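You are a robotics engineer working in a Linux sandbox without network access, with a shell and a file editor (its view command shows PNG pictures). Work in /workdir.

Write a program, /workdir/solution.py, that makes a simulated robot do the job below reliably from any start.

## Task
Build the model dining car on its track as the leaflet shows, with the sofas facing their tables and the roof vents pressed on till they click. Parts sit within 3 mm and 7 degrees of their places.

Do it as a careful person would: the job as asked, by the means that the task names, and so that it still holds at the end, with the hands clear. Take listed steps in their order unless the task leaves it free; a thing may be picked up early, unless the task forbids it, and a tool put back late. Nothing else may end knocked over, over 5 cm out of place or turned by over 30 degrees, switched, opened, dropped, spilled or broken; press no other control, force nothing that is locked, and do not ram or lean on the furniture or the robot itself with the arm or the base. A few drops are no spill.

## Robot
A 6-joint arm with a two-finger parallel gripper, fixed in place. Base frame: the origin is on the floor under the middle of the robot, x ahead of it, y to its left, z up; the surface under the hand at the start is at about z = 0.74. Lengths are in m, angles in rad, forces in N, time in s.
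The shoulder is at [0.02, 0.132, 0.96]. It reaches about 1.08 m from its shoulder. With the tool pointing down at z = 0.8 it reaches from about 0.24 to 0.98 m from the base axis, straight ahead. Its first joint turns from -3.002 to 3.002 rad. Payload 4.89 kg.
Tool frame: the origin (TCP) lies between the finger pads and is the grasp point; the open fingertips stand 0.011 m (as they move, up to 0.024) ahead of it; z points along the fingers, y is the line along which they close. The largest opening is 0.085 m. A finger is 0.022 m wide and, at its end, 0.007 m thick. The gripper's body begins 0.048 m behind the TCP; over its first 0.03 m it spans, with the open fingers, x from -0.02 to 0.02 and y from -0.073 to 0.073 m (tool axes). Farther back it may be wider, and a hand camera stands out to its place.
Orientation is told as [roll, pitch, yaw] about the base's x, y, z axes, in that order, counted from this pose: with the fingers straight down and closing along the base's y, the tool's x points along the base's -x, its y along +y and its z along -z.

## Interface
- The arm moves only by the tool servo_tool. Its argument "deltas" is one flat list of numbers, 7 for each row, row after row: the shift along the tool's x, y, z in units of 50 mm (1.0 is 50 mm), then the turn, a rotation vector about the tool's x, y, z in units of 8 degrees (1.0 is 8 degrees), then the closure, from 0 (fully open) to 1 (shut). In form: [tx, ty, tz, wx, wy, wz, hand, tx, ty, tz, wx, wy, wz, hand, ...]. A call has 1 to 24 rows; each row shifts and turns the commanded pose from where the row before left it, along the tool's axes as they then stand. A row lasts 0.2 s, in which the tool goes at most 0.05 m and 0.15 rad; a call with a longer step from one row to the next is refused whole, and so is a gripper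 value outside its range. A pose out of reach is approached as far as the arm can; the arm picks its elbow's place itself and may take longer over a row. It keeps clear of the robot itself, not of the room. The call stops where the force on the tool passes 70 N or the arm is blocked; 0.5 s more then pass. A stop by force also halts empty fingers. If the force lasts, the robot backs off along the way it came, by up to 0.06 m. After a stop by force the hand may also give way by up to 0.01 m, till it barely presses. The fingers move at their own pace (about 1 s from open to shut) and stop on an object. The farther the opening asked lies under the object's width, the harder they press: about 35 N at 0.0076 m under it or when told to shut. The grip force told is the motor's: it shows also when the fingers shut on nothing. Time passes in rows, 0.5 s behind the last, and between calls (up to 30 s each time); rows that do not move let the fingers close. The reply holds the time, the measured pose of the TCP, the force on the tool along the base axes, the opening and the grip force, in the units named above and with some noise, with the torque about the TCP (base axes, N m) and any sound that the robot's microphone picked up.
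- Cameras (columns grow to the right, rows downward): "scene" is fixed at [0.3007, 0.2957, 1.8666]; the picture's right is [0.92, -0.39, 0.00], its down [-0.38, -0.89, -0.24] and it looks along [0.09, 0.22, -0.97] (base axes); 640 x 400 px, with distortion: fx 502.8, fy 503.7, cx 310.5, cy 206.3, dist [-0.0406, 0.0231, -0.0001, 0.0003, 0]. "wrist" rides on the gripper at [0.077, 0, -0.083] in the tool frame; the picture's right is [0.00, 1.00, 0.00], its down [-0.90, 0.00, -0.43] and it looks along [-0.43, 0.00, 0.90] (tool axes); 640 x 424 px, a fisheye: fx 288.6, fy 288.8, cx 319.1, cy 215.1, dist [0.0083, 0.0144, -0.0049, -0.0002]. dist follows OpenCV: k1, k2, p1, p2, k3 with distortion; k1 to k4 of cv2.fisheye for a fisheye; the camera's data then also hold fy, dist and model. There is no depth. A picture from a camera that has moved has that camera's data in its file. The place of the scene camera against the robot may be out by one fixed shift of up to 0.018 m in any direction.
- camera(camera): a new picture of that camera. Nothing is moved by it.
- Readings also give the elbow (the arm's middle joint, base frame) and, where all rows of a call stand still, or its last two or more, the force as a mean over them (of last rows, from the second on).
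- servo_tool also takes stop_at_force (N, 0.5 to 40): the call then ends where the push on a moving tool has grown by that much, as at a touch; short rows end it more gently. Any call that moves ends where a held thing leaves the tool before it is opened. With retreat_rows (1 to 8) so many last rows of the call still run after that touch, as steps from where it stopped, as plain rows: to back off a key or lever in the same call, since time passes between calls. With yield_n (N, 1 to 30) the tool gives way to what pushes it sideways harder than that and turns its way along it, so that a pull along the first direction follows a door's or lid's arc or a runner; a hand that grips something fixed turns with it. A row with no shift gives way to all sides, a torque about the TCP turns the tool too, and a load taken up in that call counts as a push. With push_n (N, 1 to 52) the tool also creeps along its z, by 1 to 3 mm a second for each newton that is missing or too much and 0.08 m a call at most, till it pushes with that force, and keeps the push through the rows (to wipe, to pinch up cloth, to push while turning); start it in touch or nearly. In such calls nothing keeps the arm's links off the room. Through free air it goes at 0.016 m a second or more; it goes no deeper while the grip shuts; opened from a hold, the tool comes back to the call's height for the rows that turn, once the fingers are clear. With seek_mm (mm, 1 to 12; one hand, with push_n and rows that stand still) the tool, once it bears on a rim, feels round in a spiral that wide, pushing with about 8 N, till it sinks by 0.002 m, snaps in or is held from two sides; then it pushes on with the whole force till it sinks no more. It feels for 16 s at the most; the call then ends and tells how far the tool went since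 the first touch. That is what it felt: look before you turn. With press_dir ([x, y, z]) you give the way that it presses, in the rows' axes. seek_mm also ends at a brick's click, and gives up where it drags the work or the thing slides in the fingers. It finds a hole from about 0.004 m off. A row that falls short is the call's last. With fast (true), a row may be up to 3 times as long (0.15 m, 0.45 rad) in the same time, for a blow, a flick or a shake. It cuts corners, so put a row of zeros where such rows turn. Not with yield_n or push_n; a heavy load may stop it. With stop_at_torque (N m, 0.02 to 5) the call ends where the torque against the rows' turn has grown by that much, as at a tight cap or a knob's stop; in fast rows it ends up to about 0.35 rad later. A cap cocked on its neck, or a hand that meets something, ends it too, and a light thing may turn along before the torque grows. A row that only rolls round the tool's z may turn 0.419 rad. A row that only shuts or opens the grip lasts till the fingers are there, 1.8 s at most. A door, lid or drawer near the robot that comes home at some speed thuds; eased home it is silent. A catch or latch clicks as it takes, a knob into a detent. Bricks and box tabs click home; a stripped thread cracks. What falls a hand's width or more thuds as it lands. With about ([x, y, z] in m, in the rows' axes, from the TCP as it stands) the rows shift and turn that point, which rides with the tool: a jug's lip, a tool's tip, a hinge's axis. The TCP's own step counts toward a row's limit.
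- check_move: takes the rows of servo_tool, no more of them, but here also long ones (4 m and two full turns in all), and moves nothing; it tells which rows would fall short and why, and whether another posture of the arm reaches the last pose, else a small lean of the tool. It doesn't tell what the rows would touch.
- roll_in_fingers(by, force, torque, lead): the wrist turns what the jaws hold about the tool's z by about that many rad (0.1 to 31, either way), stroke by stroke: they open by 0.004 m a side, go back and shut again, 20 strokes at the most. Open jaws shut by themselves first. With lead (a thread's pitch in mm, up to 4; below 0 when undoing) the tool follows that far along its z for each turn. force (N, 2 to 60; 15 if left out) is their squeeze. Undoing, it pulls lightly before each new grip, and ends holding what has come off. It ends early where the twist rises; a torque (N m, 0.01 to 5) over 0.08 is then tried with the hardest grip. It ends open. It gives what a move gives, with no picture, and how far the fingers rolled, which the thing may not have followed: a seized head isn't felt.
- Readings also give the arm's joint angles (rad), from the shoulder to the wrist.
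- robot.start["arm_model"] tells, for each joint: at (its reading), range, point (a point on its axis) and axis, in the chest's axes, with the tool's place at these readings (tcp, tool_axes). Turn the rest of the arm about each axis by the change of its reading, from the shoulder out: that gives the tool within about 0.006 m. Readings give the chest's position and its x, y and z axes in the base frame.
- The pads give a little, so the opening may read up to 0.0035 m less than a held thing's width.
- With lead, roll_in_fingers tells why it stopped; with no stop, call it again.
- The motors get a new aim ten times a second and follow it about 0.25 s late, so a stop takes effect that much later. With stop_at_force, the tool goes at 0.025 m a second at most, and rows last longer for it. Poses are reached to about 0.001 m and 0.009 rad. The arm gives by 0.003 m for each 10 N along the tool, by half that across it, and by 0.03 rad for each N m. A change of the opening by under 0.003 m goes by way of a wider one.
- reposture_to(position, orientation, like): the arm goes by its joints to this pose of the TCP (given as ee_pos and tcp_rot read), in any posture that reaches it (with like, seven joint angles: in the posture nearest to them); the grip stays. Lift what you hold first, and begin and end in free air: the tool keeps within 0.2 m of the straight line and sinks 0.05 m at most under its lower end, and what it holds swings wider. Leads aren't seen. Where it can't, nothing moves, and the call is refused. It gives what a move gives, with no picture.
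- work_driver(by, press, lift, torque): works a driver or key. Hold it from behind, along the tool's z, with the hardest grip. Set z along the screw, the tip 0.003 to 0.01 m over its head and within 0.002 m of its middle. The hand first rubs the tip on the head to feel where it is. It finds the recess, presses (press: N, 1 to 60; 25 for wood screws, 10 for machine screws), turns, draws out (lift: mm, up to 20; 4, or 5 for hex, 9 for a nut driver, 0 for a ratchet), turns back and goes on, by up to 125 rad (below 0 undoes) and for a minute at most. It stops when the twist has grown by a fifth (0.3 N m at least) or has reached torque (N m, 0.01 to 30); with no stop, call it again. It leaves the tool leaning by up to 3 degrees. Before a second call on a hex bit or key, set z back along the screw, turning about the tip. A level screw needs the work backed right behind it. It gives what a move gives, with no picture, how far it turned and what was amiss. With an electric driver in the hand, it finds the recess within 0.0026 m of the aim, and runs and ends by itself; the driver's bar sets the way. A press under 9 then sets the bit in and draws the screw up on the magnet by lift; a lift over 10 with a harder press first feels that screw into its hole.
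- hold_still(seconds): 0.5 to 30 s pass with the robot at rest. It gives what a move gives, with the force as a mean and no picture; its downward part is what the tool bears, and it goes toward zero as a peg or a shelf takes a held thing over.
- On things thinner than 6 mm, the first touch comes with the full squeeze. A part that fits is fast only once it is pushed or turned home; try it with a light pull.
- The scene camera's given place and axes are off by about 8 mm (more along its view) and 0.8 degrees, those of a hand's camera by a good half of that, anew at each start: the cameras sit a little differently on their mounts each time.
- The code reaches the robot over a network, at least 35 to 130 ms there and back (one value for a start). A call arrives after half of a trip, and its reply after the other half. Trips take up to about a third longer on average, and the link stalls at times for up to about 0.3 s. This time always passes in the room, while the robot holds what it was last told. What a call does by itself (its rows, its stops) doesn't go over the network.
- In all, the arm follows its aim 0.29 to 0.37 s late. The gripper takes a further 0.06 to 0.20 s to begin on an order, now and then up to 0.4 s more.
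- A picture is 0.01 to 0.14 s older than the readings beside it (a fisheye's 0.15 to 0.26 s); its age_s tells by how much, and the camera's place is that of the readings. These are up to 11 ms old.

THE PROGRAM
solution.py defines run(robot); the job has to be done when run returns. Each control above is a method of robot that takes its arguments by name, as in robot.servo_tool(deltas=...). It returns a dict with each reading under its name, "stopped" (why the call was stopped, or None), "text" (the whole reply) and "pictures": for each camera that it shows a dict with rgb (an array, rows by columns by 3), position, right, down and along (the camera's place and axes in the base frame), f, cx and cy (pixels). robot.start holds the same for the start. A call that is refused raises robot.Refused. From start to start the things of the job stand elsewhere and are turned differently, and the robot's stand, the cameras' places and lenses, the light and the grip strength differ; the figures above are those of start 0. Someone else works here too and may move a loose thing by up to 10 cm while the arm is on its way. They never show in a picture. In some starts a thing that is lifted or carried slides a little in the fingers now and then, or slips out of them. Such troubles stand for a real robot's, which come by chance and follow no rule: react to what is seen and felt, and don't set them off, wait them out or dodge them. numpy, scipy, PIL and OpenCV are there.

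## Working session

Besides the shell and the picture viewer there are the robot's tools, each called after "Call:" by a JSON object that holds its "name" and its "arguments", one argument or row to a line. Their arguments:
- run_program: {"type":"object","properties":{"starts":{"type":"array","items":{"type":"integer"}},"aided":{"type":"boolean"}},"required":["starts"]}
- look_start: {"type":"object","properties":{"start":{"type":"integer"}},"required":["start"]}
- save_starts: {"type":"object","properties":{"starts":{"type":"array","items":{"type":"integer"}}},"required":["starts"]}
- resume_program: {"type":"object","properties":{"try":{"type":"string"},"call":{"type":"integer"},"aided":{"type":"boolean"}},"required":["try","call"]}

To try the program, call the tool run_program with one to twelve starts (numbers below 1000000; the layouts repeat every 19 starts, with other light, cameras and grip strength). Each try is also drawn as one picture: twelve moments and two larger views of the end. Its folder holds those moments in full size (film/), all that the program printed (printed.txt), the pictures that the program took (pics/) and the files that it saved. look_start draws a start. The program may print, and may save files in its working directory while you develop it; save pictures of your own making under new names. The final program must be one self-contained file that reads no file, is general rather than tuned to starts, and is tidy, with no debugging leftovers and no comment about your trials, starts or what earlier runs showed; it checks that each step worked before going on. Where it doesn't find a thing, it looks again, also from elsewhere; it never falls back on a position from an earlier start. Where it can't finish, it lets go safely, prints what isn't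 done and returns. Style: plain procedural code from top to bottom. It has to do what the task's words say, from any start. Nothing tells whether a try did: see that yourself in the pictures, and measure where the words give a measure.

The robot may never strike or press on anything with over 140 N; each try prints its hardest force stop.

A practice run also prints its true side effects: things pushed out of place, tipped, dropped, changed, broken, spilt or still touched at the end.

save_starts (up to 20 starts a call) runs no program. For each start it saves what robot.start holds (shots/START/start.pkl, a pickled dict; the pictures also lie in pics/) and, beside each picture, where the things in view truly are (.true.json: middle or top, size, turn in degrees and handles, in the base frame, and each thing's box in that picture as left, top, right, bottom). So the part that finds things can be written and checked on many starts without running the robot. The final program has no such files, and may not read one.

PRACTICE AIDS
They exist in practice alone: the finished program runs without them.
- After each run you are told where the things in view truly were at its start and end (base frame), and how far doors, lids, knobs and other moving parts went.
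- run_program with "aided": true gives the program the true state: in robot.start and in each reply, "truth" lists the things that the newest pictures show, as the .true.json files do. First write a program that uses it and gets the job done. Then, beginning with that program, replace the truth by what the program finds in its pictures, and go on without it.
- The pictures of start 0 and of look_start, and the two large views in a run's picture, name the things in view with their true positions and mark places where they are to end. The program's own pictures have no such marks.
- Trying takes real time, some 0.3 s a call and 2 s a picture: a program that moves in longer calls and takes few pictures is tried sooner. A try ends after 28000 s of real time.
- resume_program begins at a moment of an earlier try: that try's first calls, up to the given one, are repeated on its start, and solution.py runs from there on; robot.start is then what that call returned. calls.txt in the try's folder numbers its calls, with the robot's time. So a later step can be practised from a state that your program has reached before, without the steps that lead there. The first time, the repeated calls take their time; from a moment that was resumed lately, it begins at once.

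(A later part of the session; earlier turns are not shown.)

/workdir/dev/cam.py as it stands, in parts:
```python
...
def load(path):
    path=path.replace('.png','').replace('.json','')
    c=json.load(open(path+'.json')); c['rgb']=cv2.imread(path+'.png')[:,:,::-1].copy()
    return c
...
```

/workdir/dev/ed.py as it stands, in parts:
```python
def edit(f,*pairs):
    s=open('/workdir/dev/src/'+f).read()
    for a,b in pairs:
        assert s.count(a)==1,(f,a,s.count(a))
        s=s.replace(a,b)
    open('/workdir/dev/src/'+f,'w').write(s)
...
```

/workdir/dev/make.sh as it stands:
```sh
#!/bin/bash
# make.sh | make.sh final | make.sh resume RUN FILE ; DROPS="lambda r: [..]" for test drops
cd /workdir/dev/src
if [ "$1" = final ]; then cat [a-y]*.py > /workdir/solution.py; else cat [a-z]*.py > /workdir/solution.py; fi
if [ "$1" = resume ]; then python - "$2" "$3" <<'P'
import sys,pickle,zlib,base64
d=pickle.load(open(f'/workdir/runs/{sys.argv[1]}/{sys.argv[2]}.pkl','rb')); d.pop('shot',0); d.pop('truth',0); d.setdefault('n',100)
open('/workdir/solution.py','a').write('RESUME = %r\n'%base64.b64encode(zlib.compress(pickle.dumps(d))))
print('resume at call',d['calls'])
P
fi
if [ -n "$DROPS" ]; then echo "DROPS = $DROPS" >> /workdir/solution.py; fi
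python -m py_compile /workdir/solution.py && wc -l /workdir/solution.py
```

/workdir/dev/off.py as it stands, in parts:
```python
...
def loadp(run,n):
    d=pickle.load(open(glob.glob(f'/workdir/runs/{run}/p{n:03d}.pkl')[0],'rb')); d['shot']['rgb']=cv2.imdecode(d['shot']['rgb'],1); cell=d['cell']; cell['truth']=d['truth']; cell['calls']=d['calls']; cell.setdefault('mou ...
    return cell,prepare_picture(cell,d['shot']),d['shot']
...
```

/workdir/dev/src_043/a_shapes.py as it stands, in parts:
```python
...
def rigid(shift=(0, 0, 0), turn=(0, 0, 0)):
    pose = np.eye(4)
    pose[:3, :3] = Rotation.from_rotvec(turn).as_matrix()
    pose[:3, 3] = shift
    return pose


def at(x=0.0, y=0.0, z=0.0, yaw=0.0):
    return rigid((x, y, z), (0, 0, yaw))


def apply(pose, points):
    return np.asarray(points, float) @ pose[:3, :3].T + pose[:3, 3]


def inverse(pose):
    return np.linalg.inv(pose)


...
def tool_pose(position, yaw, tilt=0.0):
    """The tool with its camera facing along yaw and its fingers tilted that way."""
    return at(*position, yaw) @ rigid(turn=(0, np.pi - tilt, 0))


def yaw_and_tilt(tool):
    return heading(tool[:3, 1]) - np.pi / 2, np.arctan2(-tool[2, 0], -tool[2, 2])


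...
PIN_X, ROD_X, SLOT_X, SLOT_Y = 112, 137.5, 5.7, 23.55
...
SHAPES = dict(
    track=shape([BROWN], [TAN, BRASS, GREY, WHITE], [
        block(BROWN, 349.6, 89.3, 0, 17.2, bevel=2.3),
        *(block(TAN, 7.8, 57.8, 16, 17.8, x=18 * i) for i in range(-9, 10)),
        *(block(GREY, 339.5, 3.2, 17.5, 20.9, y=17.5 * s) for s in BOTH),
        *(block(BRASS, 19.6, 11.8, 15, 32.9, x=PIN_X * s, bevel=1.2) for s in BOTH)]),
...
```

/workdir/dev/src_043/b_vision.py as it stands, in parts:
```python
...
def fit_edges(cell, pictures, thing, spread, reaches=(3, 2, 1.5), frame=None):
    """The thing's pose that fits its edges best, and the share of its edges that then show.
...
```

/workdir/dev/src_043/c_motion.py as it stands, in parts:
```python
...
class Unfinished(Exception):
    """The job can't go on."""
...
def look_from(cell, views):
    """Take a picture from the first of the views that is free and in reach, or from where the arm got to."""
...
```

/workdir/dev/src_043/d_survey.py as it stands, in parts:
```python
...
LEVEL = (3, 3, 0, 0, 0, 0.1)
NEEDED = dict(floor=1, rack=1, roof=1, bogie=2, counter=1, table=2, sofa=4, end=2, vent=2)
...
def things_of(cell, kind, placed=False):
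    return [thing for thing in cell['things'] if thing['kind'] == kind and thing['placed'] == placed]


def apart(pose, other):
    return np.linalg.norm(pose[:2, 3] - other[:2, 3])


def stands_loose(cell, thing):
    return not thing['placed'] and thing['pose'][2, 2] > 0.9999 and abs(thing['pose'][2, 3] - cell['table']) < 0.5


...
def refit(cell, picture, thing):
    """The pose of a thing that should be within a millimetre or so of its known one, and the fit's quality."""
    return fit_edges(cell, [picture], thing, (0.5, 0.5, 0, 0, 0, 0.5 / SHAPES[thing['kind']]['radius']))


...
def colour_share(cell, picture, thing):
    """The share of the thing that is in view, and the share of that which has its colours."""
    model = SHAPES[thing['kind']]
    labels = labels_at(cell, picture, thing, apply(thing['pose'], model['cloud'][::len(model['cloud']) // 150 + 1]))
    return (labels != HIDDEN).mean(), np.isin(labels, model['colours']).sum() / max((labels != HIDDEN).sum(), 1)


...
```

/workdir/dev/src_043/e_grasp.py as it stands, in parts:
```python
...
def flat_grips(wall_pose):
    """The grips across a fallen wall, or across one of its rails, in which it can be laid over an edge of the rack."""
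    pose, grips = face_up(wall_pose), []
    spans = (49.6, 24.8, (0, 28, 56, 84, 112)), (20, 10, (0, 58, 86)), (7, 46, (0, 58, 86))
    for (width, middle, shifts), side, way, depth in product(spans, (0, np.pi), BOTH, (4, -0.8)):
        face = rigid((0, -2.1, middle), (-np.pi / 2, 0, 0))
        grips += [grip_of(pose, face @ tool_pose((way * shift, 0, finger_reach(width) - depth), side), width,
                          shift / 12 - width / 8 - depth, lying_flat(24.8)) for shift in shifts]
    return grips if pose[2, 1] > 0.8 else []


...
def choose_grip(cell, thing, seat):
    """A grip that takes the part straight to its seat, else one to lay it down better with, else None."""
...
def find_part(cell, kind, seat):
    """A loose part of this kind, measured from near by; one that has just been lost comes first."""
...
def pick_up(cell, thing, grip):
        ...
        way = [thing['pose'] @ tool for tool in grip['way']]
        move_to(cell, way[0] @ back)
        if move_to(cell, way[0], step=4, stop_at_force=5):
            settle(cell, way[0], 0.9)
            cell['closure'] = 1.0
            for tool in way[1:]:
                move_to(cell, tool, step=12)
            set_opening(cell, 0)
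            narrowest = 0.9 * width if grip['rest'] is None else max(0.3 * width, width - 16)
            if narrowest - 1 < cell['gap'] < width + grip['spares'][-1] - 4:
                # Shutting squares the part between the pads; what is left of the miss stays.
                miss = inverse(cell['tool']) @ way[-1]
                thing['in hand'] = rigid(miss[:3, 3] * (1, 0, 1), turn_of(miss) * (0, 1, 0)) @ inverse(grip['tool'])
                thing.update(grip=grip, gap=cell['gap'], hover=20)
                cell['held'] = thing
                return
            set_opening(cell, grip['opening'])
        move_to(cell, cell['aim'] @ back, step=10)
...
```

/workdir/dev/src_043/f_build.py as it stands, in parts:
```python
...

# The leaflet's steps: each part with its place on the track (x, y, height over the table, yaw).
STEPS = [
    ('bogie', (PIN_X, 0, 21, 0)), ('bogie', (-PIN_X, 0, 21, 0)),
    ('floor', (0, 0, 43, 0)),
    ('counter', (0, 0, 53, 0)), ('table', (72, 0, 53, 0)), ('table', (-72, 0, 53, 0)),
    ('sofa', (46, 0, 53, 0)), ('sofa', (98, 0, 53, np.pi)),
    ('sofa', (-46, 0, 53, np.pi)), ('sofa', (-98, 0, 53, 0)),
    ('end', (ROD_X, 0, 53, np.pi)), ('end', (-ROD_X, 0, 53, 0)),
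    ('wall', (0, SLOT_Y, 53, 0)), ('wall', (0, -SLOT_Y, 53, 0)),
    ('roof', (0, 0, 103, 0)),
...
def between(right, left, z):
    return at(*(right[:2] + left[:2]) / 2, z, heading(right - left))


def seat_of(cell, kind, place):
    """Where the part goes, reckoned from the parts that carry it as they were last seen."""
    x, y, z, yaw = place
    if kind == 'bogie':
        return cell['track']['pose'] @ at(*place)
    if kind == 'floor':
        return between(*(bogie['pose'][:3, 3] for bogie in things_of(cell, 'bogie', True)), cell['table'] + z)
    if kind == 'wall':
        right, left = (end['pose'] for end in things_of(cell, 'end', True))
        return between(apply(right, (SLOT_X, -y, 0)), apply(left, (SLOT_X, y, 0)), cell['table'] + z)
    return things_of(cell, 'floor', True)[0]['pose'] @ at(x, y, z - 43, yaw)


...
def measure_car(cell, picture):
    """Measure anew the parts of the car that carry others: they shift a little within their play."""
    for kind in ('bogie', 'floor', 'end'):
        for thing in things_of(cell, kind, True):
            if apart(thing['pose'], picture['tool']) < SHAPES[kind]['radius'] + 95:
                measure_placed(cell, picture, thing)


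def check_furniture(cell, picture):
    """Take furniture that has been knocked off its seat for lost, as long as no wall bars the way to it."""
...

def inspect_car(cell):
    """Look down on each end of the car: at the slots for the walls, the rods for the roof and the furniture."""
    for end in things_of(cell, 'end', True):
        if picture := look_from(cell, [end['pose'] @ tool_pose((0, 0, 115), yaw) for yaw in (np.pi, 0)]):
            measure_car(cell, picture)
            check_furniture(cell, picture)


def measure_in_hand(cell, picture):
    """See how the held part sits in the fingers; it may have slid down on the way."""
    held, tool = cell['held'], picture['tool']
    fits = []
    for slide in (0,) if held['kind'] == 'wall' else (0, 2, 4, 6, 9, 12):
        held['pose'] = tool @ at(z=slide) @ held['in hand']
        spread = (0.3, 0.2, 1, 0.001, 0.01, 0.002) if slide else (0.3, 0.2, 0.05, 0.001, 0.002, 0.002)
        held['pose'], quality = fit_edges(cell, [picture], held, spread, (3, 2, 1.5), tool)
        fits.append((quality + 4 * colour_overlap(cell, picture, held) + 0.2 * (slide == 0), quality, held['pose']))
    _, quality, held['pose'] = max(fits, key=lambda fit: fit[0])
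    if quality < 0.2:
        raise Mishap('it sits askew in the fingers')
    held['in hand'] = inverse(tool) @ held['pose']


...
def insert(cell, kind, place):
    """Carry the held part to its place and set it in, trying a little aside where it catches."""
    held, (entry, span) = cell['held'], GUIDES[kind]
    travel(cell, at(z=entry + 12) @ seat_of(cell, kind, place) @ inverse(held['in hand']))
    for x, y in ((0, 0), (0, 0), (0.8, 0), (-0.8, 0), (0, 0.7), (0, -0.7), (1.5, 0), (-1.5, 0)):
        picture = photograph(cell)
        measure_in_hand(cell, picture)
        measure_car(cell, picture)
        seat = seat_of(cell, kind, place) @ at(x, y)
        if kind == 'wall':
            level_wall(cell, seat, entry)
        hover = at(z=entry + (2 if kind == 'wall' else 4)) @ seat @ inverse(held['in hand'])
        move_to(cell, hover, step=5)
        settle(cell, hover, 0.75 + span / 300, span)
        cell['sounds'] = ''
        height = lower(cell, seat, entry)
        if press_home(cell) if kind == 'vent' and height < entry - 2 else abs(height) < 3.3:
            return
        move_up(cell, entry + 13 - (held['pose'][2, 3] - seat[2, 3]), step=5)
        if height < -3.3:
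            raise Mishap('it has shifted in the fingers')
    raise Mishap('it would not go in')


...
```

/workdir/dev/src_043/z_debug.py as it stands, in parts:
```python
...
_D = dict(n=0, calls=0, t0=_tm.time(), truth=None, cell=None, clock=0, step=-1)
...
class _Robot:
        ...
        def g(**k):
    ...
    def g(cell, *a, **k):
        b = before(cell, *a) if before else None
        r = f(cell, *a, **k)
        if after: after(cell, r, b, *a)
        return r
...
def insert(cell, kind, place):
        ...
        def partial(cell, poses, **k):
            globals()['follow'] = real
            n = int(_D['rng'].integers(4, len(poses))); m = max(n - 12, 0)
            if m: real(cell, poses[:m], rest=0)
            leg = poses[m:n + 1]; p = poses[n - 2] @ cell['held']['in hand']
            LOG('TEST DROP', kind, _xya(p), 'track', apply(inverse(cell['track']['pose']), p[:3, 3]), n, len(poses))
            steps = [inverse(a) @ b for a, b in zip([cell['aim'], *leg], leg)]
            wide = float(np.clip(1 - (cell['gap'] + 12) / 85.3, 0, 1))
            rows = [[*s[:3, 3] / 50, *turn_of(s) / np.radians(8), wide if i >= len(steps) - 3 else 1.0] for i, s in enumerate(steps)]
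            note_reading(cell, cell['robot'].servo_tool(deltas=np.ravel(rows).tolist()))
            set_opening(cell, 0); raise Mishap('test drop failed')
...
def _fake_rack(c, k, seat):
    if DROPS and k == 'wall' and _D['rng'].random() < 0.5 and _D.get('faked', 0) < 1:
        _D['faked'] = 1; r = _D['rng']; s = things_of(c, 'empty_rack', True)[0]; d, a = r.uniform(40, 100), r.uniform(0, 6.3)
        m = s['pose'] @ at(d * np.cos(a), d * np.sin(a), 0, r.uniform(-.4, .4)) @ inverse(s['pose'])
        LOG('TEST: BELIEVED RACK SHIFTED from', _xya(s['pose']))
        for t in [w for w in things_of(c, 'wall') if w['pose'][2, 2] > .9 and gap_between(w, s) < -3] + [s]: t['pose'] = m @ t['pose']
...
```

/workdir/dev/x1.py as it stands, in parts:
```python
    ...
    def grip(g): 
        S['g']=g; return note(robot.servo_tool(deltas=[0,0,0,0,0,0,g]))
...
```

```bash
cd /workdir; cat > /tmp/e5.py <<'E'
exec(open('/workdir/dev/ed.py').read())
edit('d_survey.py',('''    return not thing['placed'] and thing['pose'][2, 2] > 0.9999 and abs(thing['pose'][2, 3] - cell['table']) < 0.5
''','''    """Whether the thing stands on the table the way it is laid out for the job."""
    upright = thing['pose'][2, 2] > 0.9999 and abs(thing['pose'][2, 3] - cell['table']) < 0.5
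    return upright and thing['kind'] in NEEDED and not thing['placed']
'''))
edit('e_grasp.py',('''            narrowest = 0.9 * width if grip['rest'] is None else max(0.3 * width, width - 16)
''','''            may_turn = grip['rest'] is not None and SHAPES[thing['kind']]['radius'] < 50
            narrowest = max(0.3 * width, width - 16) if may_turn else 0.9 * width
'''))
edit('f_build.py',('''on the track (x, y, height over the table, yaw).
''','''on the track (x, y, height over the table, yaw).
# The near wall comes first, so that the other one need not be carried over it.
'''),("('wall', (0, SLOT_Y, 53, 0)), ('wall', (0, -SLOT_Y, 53, 0)),","('wall', (0, -SLOT_Y, 53, 0)), ('wall', (0, SLOT_Y, 53, 0)),"),
('''def seat_of(cell, kind, place):''','''def right_and_left(cell, kind):
    """The poses of the car's two parts of this kind, as they stand for the robot."""
    poses = [thing['pose'] for thing in things_of(cell, kind, True)]
    return sorted(poses, key=lambda pose: -pose[:3, 3] @ cell['track']['pose'][:3, 0])


def seat_of(cell, kind, place):'''),
("between(*(bogie['pose'][:3, 3] for bogie in things_of(cell, 'bogie', True)), cell['table'] + z)","between(*(pose[:3, 3] for pose in right_and_left(cell, 'bogie')), cell['table'] + z)"),
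("right, left = (end['pose'] for end in things_of(cell, 'end', True))","right, left = right_and_left(cell, 'end')"),
('''    seat = seat_of(cell, kind, place)
    thing = find_part(cell, kind, seat)
''','''    thing = find_part(cell, kind, seat_of(cell, kind, place))
    if kind == 'floor' and cell['tries']:
        inspect_bogies(cell)
    seat = seat_of(cell, kind, place)
'''))
between('f_build.py','def inspect_car(','def measure_in_hand(','''def look_down_on(cell, thing):
    return look_from(cell, [thing['pose'] @ tool_pose((0, 0, 115), yaw) for yaw in (np.pi, 0)])


def inspect_bogies(cell):
    """Measure the bogies anew, and the track by them: a floor that has fallen on it may have shifted it."""
    for bogie in things_of(cell, 'bogie', True):
        if picture := look_down_on(cell, bogie):
            last_seen = bogie['pose']
            fits = [(last_seen, 0.6)]
            for x, y in product((0, 3, -3), (0, 3, -3, 6, -6, 9, -9)):
                bogie['pose'] = last_seen @ at(x, y)
                fits.append(fit_edges(cell, [picture], bogie, LEVEL, (4, 2.5, 1.5)))
            bogie['pose'] = max(fits, key=lambda fit: fit[1])[0]
    cell['track']['pose'] = seat_of(cell, 'floor', (0, 0, 0, 0))


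def inspect_car(cell):
    """Look down on each end of the car: at the slots for the walls, the rods for the roof and the furniture."""
    for end in things_of(cell, 'end', True):
        if picture := look_down_on(cell, end):
            in_view, coloured = colour_share(cell, picture, end)
            if in_view > 0.5 and coloured < 0.3 and not cell['lost']:
                cell['things'] = [dict(thing, step=None) for thing in cell['things']]
                raise Unfinished('the car has been knocked off its track')
            measure_car(cell, picture)
            check_furniture(cell, picture)


''')
E
python /tmp/e5.py; cat > /tmp/t4.py <<'E'
exec(open('/workdir/dev/off.py').read())
import re,os
rng=np.random.default_rng(1); out=[]
for run in sorted(glob.glob('/workdir/runs/04[123]_start*')):
    run=os.path.basename(run); log=open(f'/workdir/runs/{run}/log.txt').read()
    c=pickle.load(open(f'/workdir/runs/{run}/s13.pkl','rb'))['cell'] if os.path.exists(f'/workdir/runs/{run}/s13.pkl') else None
    if c: print(run,'first wall y %.0f'%apply(inverse(c['track']['pose']),things_of(c,'wall',True)[0]['pose'][:3,3])[1],'now %.0f'%apply(inverse(c['track']['pose']),seat_of(c,*STEPS[12])[:3,3])[1],'rack',apply(inverse(c['track']['pose']),things_of(c,'empty_rack',True)[0]['pose'][:3,3])[:2].round(),end=' ')
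    for n in map(int,re.findall(r'CHECK p(\d+) bogie True',log)):
        c,p,_=loadp(run,n); b=min(things_of(c,'bogie'),key=lambda t:apart(t['pose'],p['tool']))
        b['pose']=c['track']['pose']@at(112*np.sign(apply(inverse(c['track']['pose']),b['pose'][:3,3])[0]),0,21); true=refit(c,p,b)[0]
        last=true@at(rng.uniform(-3,3),rng.uniform(-8,8),0,rng.uniform(-.04,.04)); fits=[]
        for x, y in product((0, 3, -3), (0, 3, -3, 6, -6, 9, -9)):
            b['pose']=last@at(x,y); fits.append(fit_edges(c,[p],b,LEVEL,(4,2.5,1.5)))
        pose,q=max(fits,key=lambda f:f[1]); print('| %.2f q %.2f'%(apart(pose,true),q),end=' ')
    print()
E
OMP_NUM_THREADS=1 python /tmp/t4.py
```

```text
041_start120 first wall y -24 now -24 rack [-332.  149.] | 0.05 q 0.80 | 0.06 q 0.79 
041_start123 first wall y -23 now -23 rack [-328.  111.] | 0.04 q 0.81 | 0.04 q 0.69 
041_start129 first wall y -23 now -23 rack [-364.   94.] | 0.08 q 0.71 | 0.04 q 0.71 
041_start135 first wall y 25 now -22 rack [-315.  115.] | 0.01 q 0.80 | 0.07 q 0.79 
041_start136 first wall y 24 now -23 rack [-283.  148.] | 0.02 q 0.84 | 0.07 q 0.76 
041_start137 first wall y 23 now -24 rack [-315.  132.] | 0.02 q 0.75 | 0.05 q 0.74 
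041_start138 first wall y -24 now -24 rack [-323.  115.] | 0.02 q 0.78 | 0.04 q 0.77 
041_start139 first wall y 23 now -24 rack [-333.  148.] | 0.02 q 0.74 | 0.03 q 0.76 
041_start140 first wall y 22 now -25 rack [-336.  101.] | 0.04 q 0.84 | 0.05 q 0.75 
041_start141 first wall y -23 now -23 rack [-362.  134.] | 0.03 q 0.82 | 0.02 q 0.75 
041_start142 first wall y -23 now -23 rack [-328.  111.] | 0.02 q 0.71 | 0.02 q 0.66 
041_start143 first wall y -24 now -24 rack [-362.  120.] | 0.02 q 0.70 | 0.04 q 0.72 
042_start144 first wall y -24 now -24 rack [-328.  119.] | 0.00 q 0.79 | 0.05 q 0.78 
| 0.03 q 0.75 | 0.01 q 0.72 
042_start146 first wall y 22 now -25 rack [-336.  103.] | 0.04 q 0.79 | 0.04 q 0.72 
042_start147 first wall y 25 now -22 rack [-356.  105.] | 0.04 q 0.77 | 0.06 q 0.76 
042_start148 first wall y -22 now -22 rack [-364.   94.] | 0.04 q 0.81 | 0.04 q 0.73 
042_start149 first wall y 23 now -24 rack [-296.  120.] | 0.03 q 0.74 | 0.08 q 0.79 
042_start150 first wall y 24 now -23 rack [-369.   53.] | 0.03 q 0.74 | 0.04 q 0.74 
042_start151 first wall y 24 now -23 rack [-303.  130.] | 0.04 q 0.72 | 0.01 q 0.77 
042_start152 first wall y 24 now -23 rack [-320.  110.] | 0.03 q 0.77 | 0.06 q 0.74 
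042_start153 first wall y -24 now -24 rack [-321.  137.] | 0.04 q 0.79 | 0.06 q 0.79 
042_start154 first wall y 23 now -24 rack [-315.  116.] | 0.02 q 0.79 | 0.02 q 0.75 
042_start157 first wall y 22 now -25 rack [-322.  116.] | 0.01 q 0.71 | 0.04 q 0.69 
043_start145 first wall y -23 now -23 rack [-298.  113.] | 0.07 q 0.74 | 0.04 q 0.69 
043_start147 first wall y -23 now -23 rack [-356.  104.] | 0.05 q 0.74 | 0.03 q 0.78 
043_start151 first wall y 24 now -23 rack [-303.  130.] | 0.03 q 0.74 | 0.05 q 0.72 
043_start158 first wall y 24 now -23 rack [-332.  148.] | 0.01 q 0.77 | 0.08 q 0.72 
043_start159 first wall y 23 now -24 rack [-336.  101.] | 0.04 q 0.74 | 0.08 q 0.71 
| 0.03 q 0.78 | 0.03 q 0.76 
043_start161 first wall y 23 now -24 rack [-328.  111.] | 0.01 q 0.76 | 0.04 q 0.74 
043_start162 first wall y -24 now -24 rack [-362.  125.] | 0.02 q 0.79 | 0.14 q 0.65 
043_start163 first wall y -24 now -24 rack [-328.  119.] | 0.01 q 0.71 | 0.06 q 0.68 
043_start164 first wall y 23 now -24 rack [-298.  113.] | 0.02 q 0.76 | 0.02 q 0.80 
043_start165 first wall y 23 now -24 rack [-336.  103.] | 0.02 q 0.76 | 0.02 q 0.75 
043_start166 first wall y -22 now -22 rack [-355.  105.] | 0.03 q 0.74 | 0.01 q 0.76 
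```

```bash
cd /workdir; cat > /tmp/e6.py <<'E'
exec(open('/workdir/dev/ed.py').read())
edit('f_build.py',("        if picture := look_down_on(cell, bogie):\n","        if (picture := look_down_on(cell, bogie)) and colour_share(cell, picture, bogie)[0] > 0.7:\n"),
("seat_of(cell, 'floor', (0, 0, 0, 0))","between(*(pose[:3, 3] for pose in right_and_left(cell, 'bogie')), cell['table'])"),
("and not cell['lost']:","and 'roof' not in cell['lost']:"))
edit('z_debug.py',("n = int(_D['rng'].integers(4, len(poses)));","n = int(_D['rng'].integers(max(4, len(poses) - (6 if kind == 'wall' else 3)), len(poses)));"),("_D['rng'].random() < 0.5 and","_D['rng'].random() < 0.0 and"))
E
python /tmp/e6.py; echo "_wrap('inspect_bogies', lambda c: c['track']['pose'], lambda c, r, b: LOG('BOGIES p%03d track moved' % _D['n'], _xya(inverse(b) @ c['track']['pose']), *[_truth(t) for t in things_of(c, 'bogie', True)]))" >> dev/src/z_debug.py
for r in 151 163; do awk '/===== step 12/{f=1} /===== step 14/{f=0} f' runs/043_start$r/log.txt | grep 'DROP\|MISHAP\|found\|grip of\|set down\|DRAG\|pick' | cut -c1-150 | head -42; echo; done
```

```text
[378 796s] MISHAP wall it is not where it was (next t17) tool [ 235.89  860.27  925.9  -105.29] line ['g', 'g', 'find_part']
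[385 814s] found wall [260.51 829.23 746.55 135.53] tilt 0 TRUE d [-0.5 -0.2 -0.4] yaw -44.0 tilt 0
[385 814s] grip of 20 0.1s ('fit', [-224.0, -0.0], 4, 15, array([ 0.  ,  0.  , 55.19]), 'cost 1.4', 'stretch 747')
[393 828s] pick p086 gap 3.8 F [ 0.26 -0.01 -0.07] [0.3  0.   0.46 0.   1.99 0.  ] TRUE d [-0.4 -0.  -0.4] yaw -45.0 tilt 0
[419 888s] found wall [295.6  864.97 746.55 135.55] tilt 0 TRUE d [-0.6  0.  -0.4] yaw -44.0 tilt 0
[419 888s] grip of 20 0.0s ('fit', [-224.0, -0.0], 4, 15, array([ 0.  ,  0.  , 55.19]), 'cost 1.4', 'stretch 791')
[426 901s] pick p092 gap 3.5 F [ 0.03  0.01 -0.02] [ 0.06  0.   -0.25  0.   -0.    0.  ] TRUE d [-0.3 -0.5 -0.4] yaw -45.0 tilt 0
[427 904s] TEST DROP wall [458.08 600.11 798.55 -44.57] track [-0.61 82.5  58.  ] 20 27
[429 908s] MISHAP wall it slipped out of the fingers (next t19) tool [449.79 590.07 892.5  -44.78] line ['insert', 'travel', 'partial', 'set_opening',
[444 946s] found wall [479.95 612.65 742.63 131.37] tilt 90 TRUE d [-0.3 -0.3 -0.6] yaw -48.0 tilt 90
[444 946s] grip of 106 0.3s None
[451 977s] DRAGGED wall [479.95 612.65 742.63 131.37] -> [505.93 597.64 742.63 131.37] 22s
[467 1015s] found wall [506.07 597.14 742.63 131.48] tilt 90 TRUE d [-0.5 -0.7 -0.6] yaw -48.0 tilt 90
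[467 1015s] grip of 106 0.3s ('SHIFT', [-229.0, 0.0], 49.6, 56.6, array([-112.  ,   19.64,   24.8 ]), 'cost 12.3', 'stretch 642')
[477 1040s] MISHAP wall it could not be taken (next t21) tool [413.59 663.97 772.9  -48.51] line ['g', 'g', 'pick_up']
[493 1079s] found wall [522.36 609.83 742.63 129.76] tilt 90 TRUE d [-0.3 -1.  -0.6] yaw -50.0 tilt 90
[493 1079s] grip of 106 0.6s ('SHIFT', [-230.0, 0.0], 49.6, 56.6, array([28.  , 19.64, 24.8 ]), 'cost 3.4', 'stretch 624')
[503 1104s] MISHAP wall it could not be taken (next t22) tool [520.79 572.17 772.6  -50.4 ] line ['g', 'g', 'pick_up']
[519 1143s] found wall [539.6  626.46 742.63 132.44] tilt 90 TRUE d [-0.3 -0.7 -0.6] yaw -47.0 tilt 90
[519 1143s] grip of 106 0.1s None
[519 1143s] grip of 106 0.2s ('SHIFT', [-228.0, -0.0], 49.6, 60.6, array([-28.  ,  19.64,  24.8 ]), 'cost -1.6', 'stretch 629')
[526 1178s] DRAGGED wall [539.6  626.46 742.63 132.44] -> [500.96 616.13 742.63 132.44] 26s
[541 1212s] found wall [502.11 616.6  742.63 132.57] tilt 90 TRUE d [-0.9 -0.8 -0.6] yaw -47.0 tilt 90
[541 1212s] grip of 106 0.2s ('SHIFT', [-227.0, 0.0], 49.6, 60.6, array([ 0.  , 19.64, 24.8 ]), 'cost -3.3', 'stretch 624')
[551 1237s] MISHAP wall it could not be taken (next t24) tool [483.69 598.87 773.9  -47.42] line ['g', 'g', 'pick_up']
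[568 1277s] found wall [523.89 635.96 742.63 132.5 ] tilt 90 TRUE d [-0.6 -1.2 -0.6] yaw -48.0 tilt 90
[568 1277s] grip of 106 0.2s None
[568 1277s] grip of 106 0.2s ('SHIFT', [-228.0, 0.0], 49.6, 60.6, array([ 0.  , 19.64, 24.8 ]), 'cost -3.3', 'stretch 625')
[574 1304s] DRAGGED wall [523.89 635.96 742.63 132.5 ] -> [497.9  620.97 742.63 132.5 ] 20s
[589 1341s] found wall [499.33 621.1  742.63 -47.54] tilt 90 TRUE d [-0.  -0.4 -0.6] yaw -47.0 tilt 90
[589 1341s] grip of 106 0.1s ('SHIFT', [-228.0, -0.0], 49.6, 60.6, array([ 0.  , 19.64, 24.8 ]), 'cost -3.9', 'stretch 626')
[596 1362s] pick p138 gap 49.6 F [ 0.   -0.1  -0.09] [ 0.54  0.   -0.27  0.   -2.   -0.  ] TRUE d [-1.  -0.5 -0.6] yaw -47.0 tilt 90
[604 1380s] set down [322.79 792.83 762.05 -44.44] tilt 90 track [-232.57  123.     21.5 ]
[621 1419s] found wall [322.81 793.06 761.54 -44.48] tilt 88 TRUE d [-0.4 -0.4 -0.2] yaw -44.0 tilt 90
[621 1419s] grip of 106 0.0s ('SCOOP', [-44.0, -0.0], 4, 27, array([ 0.  ,  0.  , 60.79]), 'cost -26.9', 'stretch 562')
[631 1452s] pick p146 gap 4.0 F [-0.03 -0.1  -0.34] [-0.31  0.    0.78  0.    5.82  0.  ] TRUE d [ 3.6  5.  16.8] yaw -45.0 tilt 45

[423 874s] found wall [198.59 733.17 746.78 131.9 ] tilt 0 TRUE d [-0.6  0.8 -0.6] yaw -48.0 tilt 0
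[423 874s] grip of 20 0.0s ('fit', [-228.0, 0.0], 4, 15, array([ 0.  ,  0.  , 55.19]), 'cost 1.4', 'stretch 640')
[431 887s] pick p088 gap 4.3 F [ 0.05  0.02 -0.11] [-0.19  0.    0.52  0.   -2.    0.  ] TRUE d [-0.4 -0.  -0.6] yaw -48.0 tilt 0
[432 891s] TEST DROP wall [393.08 460.49 868.23 135.52] track [  1.73  38.54 127.45] 26 29
[434 895s] MISHAP wall it slipped out of the fingers (next t18) tool [375.66 442.49 936.2  -44.38] line ['insert', 'travel', 'partial', 'set_opening',
[463 984s] found wall [386.39 454.31 740.78 -44.67] tilt 0 TRUE d [ 4.6  3.7 15.4] yaw -44.0 tilt 7
[463 984s] grip of 20 0.0s None
[463 984s] grip of 18 0.1s None
[470 1024s] DRAGGED wall [386.39 454.31 740.78 -44.67] -> [411.49 497.55 740.78 -44.67] 40s
[486 1062s] found wall [387.6  454.71 755.91 -44.56] tilt 0 TRUE d [2.4 2.4 0.3] yaw -44.0 tilt 9
[486 1062s] grip of 20 0.0s None
[486 1062s] grip of 18 0.1s None
[492 1097s] DRAGGED wall [387.6  454.71 755.91 -44.56] -> [430.13 497.04 755.91 -44.56] 28s
[507 1133s] found wall [402.52 470.61 742.86 -48.55] tilt 90 TRUE d [-0.1 -0.  -0.9] yaw -48.0 tilt 90
[507 1133s] grip of 106 0.2s None
[507 1133s] grip of 106 0.2s None
[507 1133s] grip of 73 0.7s ('SHIFT', [-51.0, 0.0], 58, np.int64(69), array([-0.49, -0.  , 21.24]), 'cost 19.8', 'stretch 539')
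[515 1161s] pick p113 gap 58.0 F [0.59 0.26 5.  ] [0.47 0.   1.27 0.   1.99 0.  ] TRUE d [ 0.2  0.8 -0.2] yaw -50.0 tilt 0
[524 1181s] set down [590.42 264.29 740.78  74.87] tilt 0 track [280.  40.   0.]
[543 1229s] found wall [403.82 471.93 742.86 -48.4 ] tilt 90 TRUE d [ 1.6  2.6 -0.9] yaw -50.0 tilt 90
[543 1229s] grip of 106 0.2s None
[549 1250s] DRAGGED wall [403.82 471.93 742.86 -48.4 ] -> [432.17 500.15 742.86 -48.4 ] 17s
[566 1296s] found wall [234.97 766.76 746.78 131.94] tilt 0 TRUE d [ 0.   0.2 -0.6] yaw -48.0 tilt 0
[566 1296s] grip of 20 0.0s ('fit', [-228.0, 0.0], 4, 15, array([ 0.  ,  0.  , 55.19]), 'cost 1.4', 'stretch 680')
[573 1309s] pick p129 gap 3.8 F [ 0.03  0.12 -0.09] [-0.06  0.    0.12  0.    0.    0.  ] TRUE d [ 0.2  0.4 -0.6] yaw -48.0 tilt 1
[602 1368s] found wall [433.69 502.13 742.86 -50.51] tilt 90 TRUE d [ 0.2  1.1 -0.9] yaw -50.0 tilt 90
[602 1368s] grip of 106 0.1s ('SHIFT', [-231.0, 0.0], 49.6, 60.6, array([ 0.  , 19.64, 24.8 ]), 'cost -3.9', 'stretch 538')
[609 1382s] pick p135 gap 49.5 F [0.15 0.07 0.1 ] [ 0.43  0.   -0.5   0.   -0.    0.  ] TRUE d [-0.2  0.8 -0.9] yaw -50.0 tilt 90
[618 1404s] set down [287.83 672.42 762.28  41.91] tilt 90 track [-222.72  113.45   21.5 ]
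[632 1438s] found wall [287.43 672.36 762.79  41.81] tilt 90 TRUE d [ 0.   0.1 -0.8] yaw -138.0 tilt 90
[632 1438s] grip of 106 0.0s ('SCOOP', [42.0, -0.0], 4, 27, array([28.  ,  0.  , 60.79]), 'cost -22.1', 'stretch 545')
[641 1467s] pick p143 gap 3.9 F [ 0.4   0.1  -0.24] [-0.64  0.    0.08  0.    0.8   0.  ] TRUE d [-7.2  7.3 16.2] yaw -137.0 tilt 46
```

```bash
cd /workdir; grep '^\[\(49[4-9]\|50[0-3]\|54[2-9]\|55[01]\|59[0-6]\) ' runs/043_start151/log.txt | cut -c1-190; grep -h 'at .*gap 49\.[0-9]' runs/04[0-3]_*/log.txt | awk '{print}' | cut -c1-130 | head -30
```

```text
[494 1089s]   at [528.29 574.77 974.1  -27.59] [-208.    9.] F [-0.01  0.19  0.2 ] gap 57.2 True
[495 1092s]   at [520.39 571.97 818.3  -50.23] [-230.   -0.] F [ 0.36 -0.01 -0.28] gap 57.2 True
[496 1095s]   at [521.49 572.37 772.9  -50.23] [-230.   -0.] F [ 0.02  0.04 -0.17] gap 57.0 True
[498 1096s]   at [520.99 571.47 773.   -50.51] [-231.    0.] F [-0.03 -0.1   0.13] gap 57.5 True
[499 1098s]   at [520.69 571.67 762.9  -50.51] [-231.    0.] F [-0.06 -0.08  0.34] gap 56.7 True
[500 1099s] STOPPED stopped in row 1: the held thing left the tool; the commanded pose is now the measured one [0.2, 0.8, 1.4]
[501 1100s]   at [521.49 571.97 767.7  -50.4 ] [-230.    0.] F [-0.4 -4.2 15.5] gap 0.1 True
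[501 1100s]   at [521.49 571.97 767.7  -50.4 ] [-230.    0.] F [-0.4 -4.2 15.5] gap 0.1 True
[502 1103s]   at [521.29 571.77 768.   -50.4 ] [-230.   -0.] F [ 0.16 -0.19  0.27] gap 57.0 True
[503 1104s]   at [520.79 572.17 772.6  -50.4 ] [-230.   -0.] F [-0.08  0.49  0.15] gap 57.0 True
[503 1104s] MISHAP wall it could not be taken (next t22) tool [520.79 572.17 772.6  -50.4 ] line ['g', 'g', 'pick_up']
[542 1222s]   at [506.69 578.77 974.2  -32.41] [-212.    8.] F [-0.02  0.09 -0.03] gap 60.3 True
[543 1224s]   at [484.29 600.87 828.7  -47.42] [-227.   -0.] F [ 0.07 -0.05  0.03] gap 60.3 True
[544 1228s]   at [484.09 600.47 774.6  -47.42] [-227.   -0.] F [-0.14  0.05 -0.36] gap 60.3 True
[546 1230s]   at [483.49 599.57 773.5  -47.42] [-227.   -0.] F [0.13 0.14 0.  ] gap 60.3 True
[547 1231s]   at [483.49 599.47 762.7  -47.42] [-227.   -0.] F [ 0.29 -0.05 -0.05] gap 60.3 True
[548 1233s] STOPPED stopped in row 1: the held thing left the tool; the commanded pose is now the measured one [-0.2, 0.3, -0.1]
[549 1234s]   at [483.59 598.97 764.6  -47.42] [-227.   -0.] F [0.6 0.1 1.3] gap 7.8 True
[549 1234s]   at [483.59 598.97 764.6  -47.42] [-227.   -0.] F [0.6 0.1 1.3] gap 7.8 True
[550 1236s]   at [483.09 598.17 763.5  -47.42] [-227.   -0.] F [-0.08  0.25  0.37] gap 60.9 True
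[551 1237s]   at [483.69 598.87 773.9  -47.42] [-227.   -0.] F [ 0.15  0.2  -0.22] gap 61.1 True
[551 1237s] MISHAP wall it could not be taken (next t24) tool [483.69 598.87 773.9  -47.42] line ['g', 'g', 'pick_up']
[590 1350s]   at [509.99 601.67 974.4    2.9 ] [-177.    9.] F [ 0.06  0.02 -0.03] gap 60.8 True
[591 1353s]   at [480.69 604.37 828.4  -47.53] [-228.   -0.] F [-0.18 -0.03  0.22] gap 60.8 True
[592 1357s]   at [481.49 603.87 774.2  -47.53] [-228.   -0.] F [-0.14  0.21  0.18] gap 60.8 True
[594 1358s]   at [480.49 603.87 773.4  -47.53] [-228.   -0.] F [ 0.28  0.35 -0.18] gap 60.8 True
[595 1360s]   at [480.39 603.77 761.8  -47.53] [-228.   -0.] F [ 0.07 -0.04 -0.17] gap 60.8 True
[596 1362s]   at [480.39 603.67 762.   -47.53] [-228.   -0.] F [ 0.   -0.1  -0.09] gap 49.6 True
[596 1362s] pick p138 gap 49.6 F [ 0.   -0.1  -0.09] [ 0.54  0.   -0.27  0.   -2.   -0.  ] TRUE d [-1.  -0.5 -0.6] yaw -47.0 tilt 90
[471 1095s]   at [786.81 228.71 774.9  103.51] [-76.  -5.] F [0.13 0.06 0.04] gap 49.7 True
[442 977s]   at [527.58 497.32 771.2  -57.79] [-238.    2.] F [0.02 0.02 0.11] gap 49.2 True
[477 1020s]   at [433.44 709.57 775.   -55.1 ] [-235.    4.] F [-0.03 -0.11  0.29] gap 49.6 True
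[694 1541s]   at [548.84 604.47 762.1  134.91] [-45.  -0.] F [0.04 0.14 0.21] gap 49.8 True
[430 961s]   at [595.35 513.59 762.3  -99.21] [81. -0.] F [0.06 0.04 0.14] gap 49.1 True
[519 1162s]   at [477.27 606.89 762.   -45.18] [-225.    0.] F [-0.01  0.07  0.2 ] gap 49.5 True
[444 931s]   at [421.94 747.58 775.6  -43.98] [-224.    2.] F [ 0.12 -0.19  0.22] gap 49.5 True
[596 1362s]   at [480.39 603.67 762.   -47.53] [-228.   -0.] F [ 0.   -0.1  -0.09] gap 49.6 True
[621 1391s]   at [181.05 728.34 761.8  -45.81] [-226.    0.] F [0.04 0.09 0.17] gap 49.4 True
[785 1830s]   at [449.95 600.04 773.3  -91.59] [88. -6.] F [-0.03  0.03  0.24] gap 49.7 True
[834 1957s]   at [424.75 658.24 767.4  -91.31] [88. -6.] F [0.04 0.04 0.06] gap 49.8 True
[881 2082s]   at [423.55 630.74 771.7  -90.91] [88. -6.] F [-0.1   0.12  0.11] gap 49.2 True
[392 860s]   at [364.56 618.07 778.4  -40.08] [-220.   -0.] F [-0.06 -0.21  0.12] gap 49.7 True
[609 1382s]   at [453.26 518.79 762.   -50.51] [-231.   -0.] F [0.15 0.07 0.1 ] gap 49.5 True
```

```bash
cd /workdir; python - <<'E'
exec(open('/workdir/dev/ed.py').read())
edit('e_grasp.py',("BOTH, (4, -0.8)):","BOTH, (4, -0.2)):"))
E
cat > /tmp/g2.py <<'E'
exec(open('/workdir/dev/off.py').read())
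def show(g): return g and ('SHIFT' if g['rest'] is not None else 'fit', np.degrees(yaw_and_tilt(g['pose']@g['way'][0])).round(), g['opening'], g['tool'][:3,3], round(g['cost'],1))
for n in range(100,140):
    d=pickle.load(open(f'/workdir/runs/043_start151/p{n:03d}.pkl','rb'))
    if d['calls'] in (497,545,593):
        c=d['cell']; t=things_of(c,'wall')[0]; c['failed poses']=[]; print(n,show(choose_grip(c,t,seat_of(c,*STEPS[13]))))
# a wall standing on the plinth beside the open car
c,p,_=loadp('043_start163',100); c['failed poses']=[]
for y,tilt in ((36,7),(33,3),(40,0),(60,0)):
  for z in (15.5,):
    w=dict(kind='wall',placed=False,pose=c['track']['pose']@at(0,y,z if y<50 else 0)@rigid(turn=(np.radians(tilt),0,0)))
    cc=dict(c,things=[t for t in c['things'] if t['kind']!='wall']+[w]); print(y,tilt,show(choose_grip(cc,w,seat_of(cc,*STEPS[12]))))
E
OMP_NUM_THREADS=1 python /tmp/g2.py; grep LOCATE runs/043_start163/log.txt | cut -c1-220
```

```text
112 ('SHIFT', array([-230.,    0.]), 56.6, array([28.  , 19.04, 24.8 ]), np.float64(3.3))
125 ('SHIFT', array([-227.,    0.]), 60.6, array([ 0.  , 19.04, 24.8 ]), np.float64(-3.9))
138 ('SHIFT', array([-228.,   -0.]), 60.6, array([ 0.  , 19.04, 24.8 ]), np.float64(-4.5))
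36 7 None
33 3 None
40 0 None
60 0 ('fit', array([-45.,  -0.]), 11, array([ 0.  ,  0.  , 55.19]), np.float64(4.7))
[207 399s] LOCATE p044-047 21s [717.79 306.42 740.8   74.87] -> (array([717.57, 307.37, 740.8 ,  74.25]), 'tilt 0', np.float64(1.6718147394605944), 'TRUE d [-0.6  0.6 -1.2] yaw -105.0 tilt 0')
[228 448s] LOCATE p049-052 24s [476.8  407.49 826.31 134.7 ] -> (array([479.96, 432.48, 755.86, 101.78]), 'tilt 127', np.float64(1.6256542220300974), 'TRUE d [-0.7 -0.1 -1.2] yaw -81.0 tilt 127')
[259 520s] LOCATE p055-058 21s [410.43 218.32 749.73 -45.13] -> (array([411.13, 217.22, 749.73,   4.82]), 'tilt 90', np.float64(1.8029786332223525), 'TRUE d [-0.4 -0.1 -0.7] yaw -58.0 tilt 90')
[287 590s] LOCATE p061-064 20s [406.47 222.29 740.8  104.87] -> (array([406.24, 222.84, 740.8 , 104.36]), 'tilt 0', np.float64(1.8015887482919608), 'TRUE d [-0.2  0.2 -1.2] yaw -76.0 tilt 0')
[463 984s] LOCATE p091-100 91s [375.25 442.74 880.49 135.62] -> (array([386.39, 454.31, 740.78, -44.67]), 'tilt 0', np.float64(1.3124375477844552), 'TRUE d [ 4.6  3.7 15.4] yaw -44.0 tilt 7')
[486 1062s] LOCATE p103-106 30s [411.49 497.55 740.78 -44.67] -> (array([387.6 , 454.71, 755.91, -44.56]), 'tilt 0', np.float64(1.3733777596417975), 'TRUE d [2.4 2.4 0.3] yaw -44.0 tilt 9')
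[507 1133s] LOCATE p109-112 27s [430.13 497.04 755.91 -44.56] -> (array([402.52, 470.61, 742.86, -48.55]), 'tilt 90', np.float64(1.5206325663268192), 'TRUE d [-0.1 -0.  -0.9] yaw -48.0 tilt 90')
[541 1220s] LOCATE p117-120 22s [590.42 264.29 740.78  74.87] -> (array([ 588.94,  263.95,  740.78, -104.84]), 'tilt 0', np.float64(1.9669048740761352), 'TRUE d [ 0.1  0.1 -0.2] yaw -105.0 tilt 0')
[564 1286s] LOCATE p124-127 27s [432.17 500.15 742.86 -48.4 ] -> (array([434.05, 502.67, 742.86, -50.51]), 'tilt 90', np.float64(1.5230863304206674), 'TRUE d [-0.2  0.6 -0.9] yaw -50.0 tilt 90')
[632 1438s] LOCATE p139-142 24s [287.83 672.42 762.28  41.91] -> (array([287.43, 672.36, 762.79,  41.81]), 'tilt 90', np.float64(1.484496054867835), 'TRUE d [ 0.   0.1 -0.8] yaw -138.0 tilt 90')
```

```bash
cd /workdir; export DROPS='lambda r: [2, int(r.integers(12,14))]'; dev/make.sh; cp -r dev/src dev/src_044
```

```text
2104 /workdir/solution.py
```

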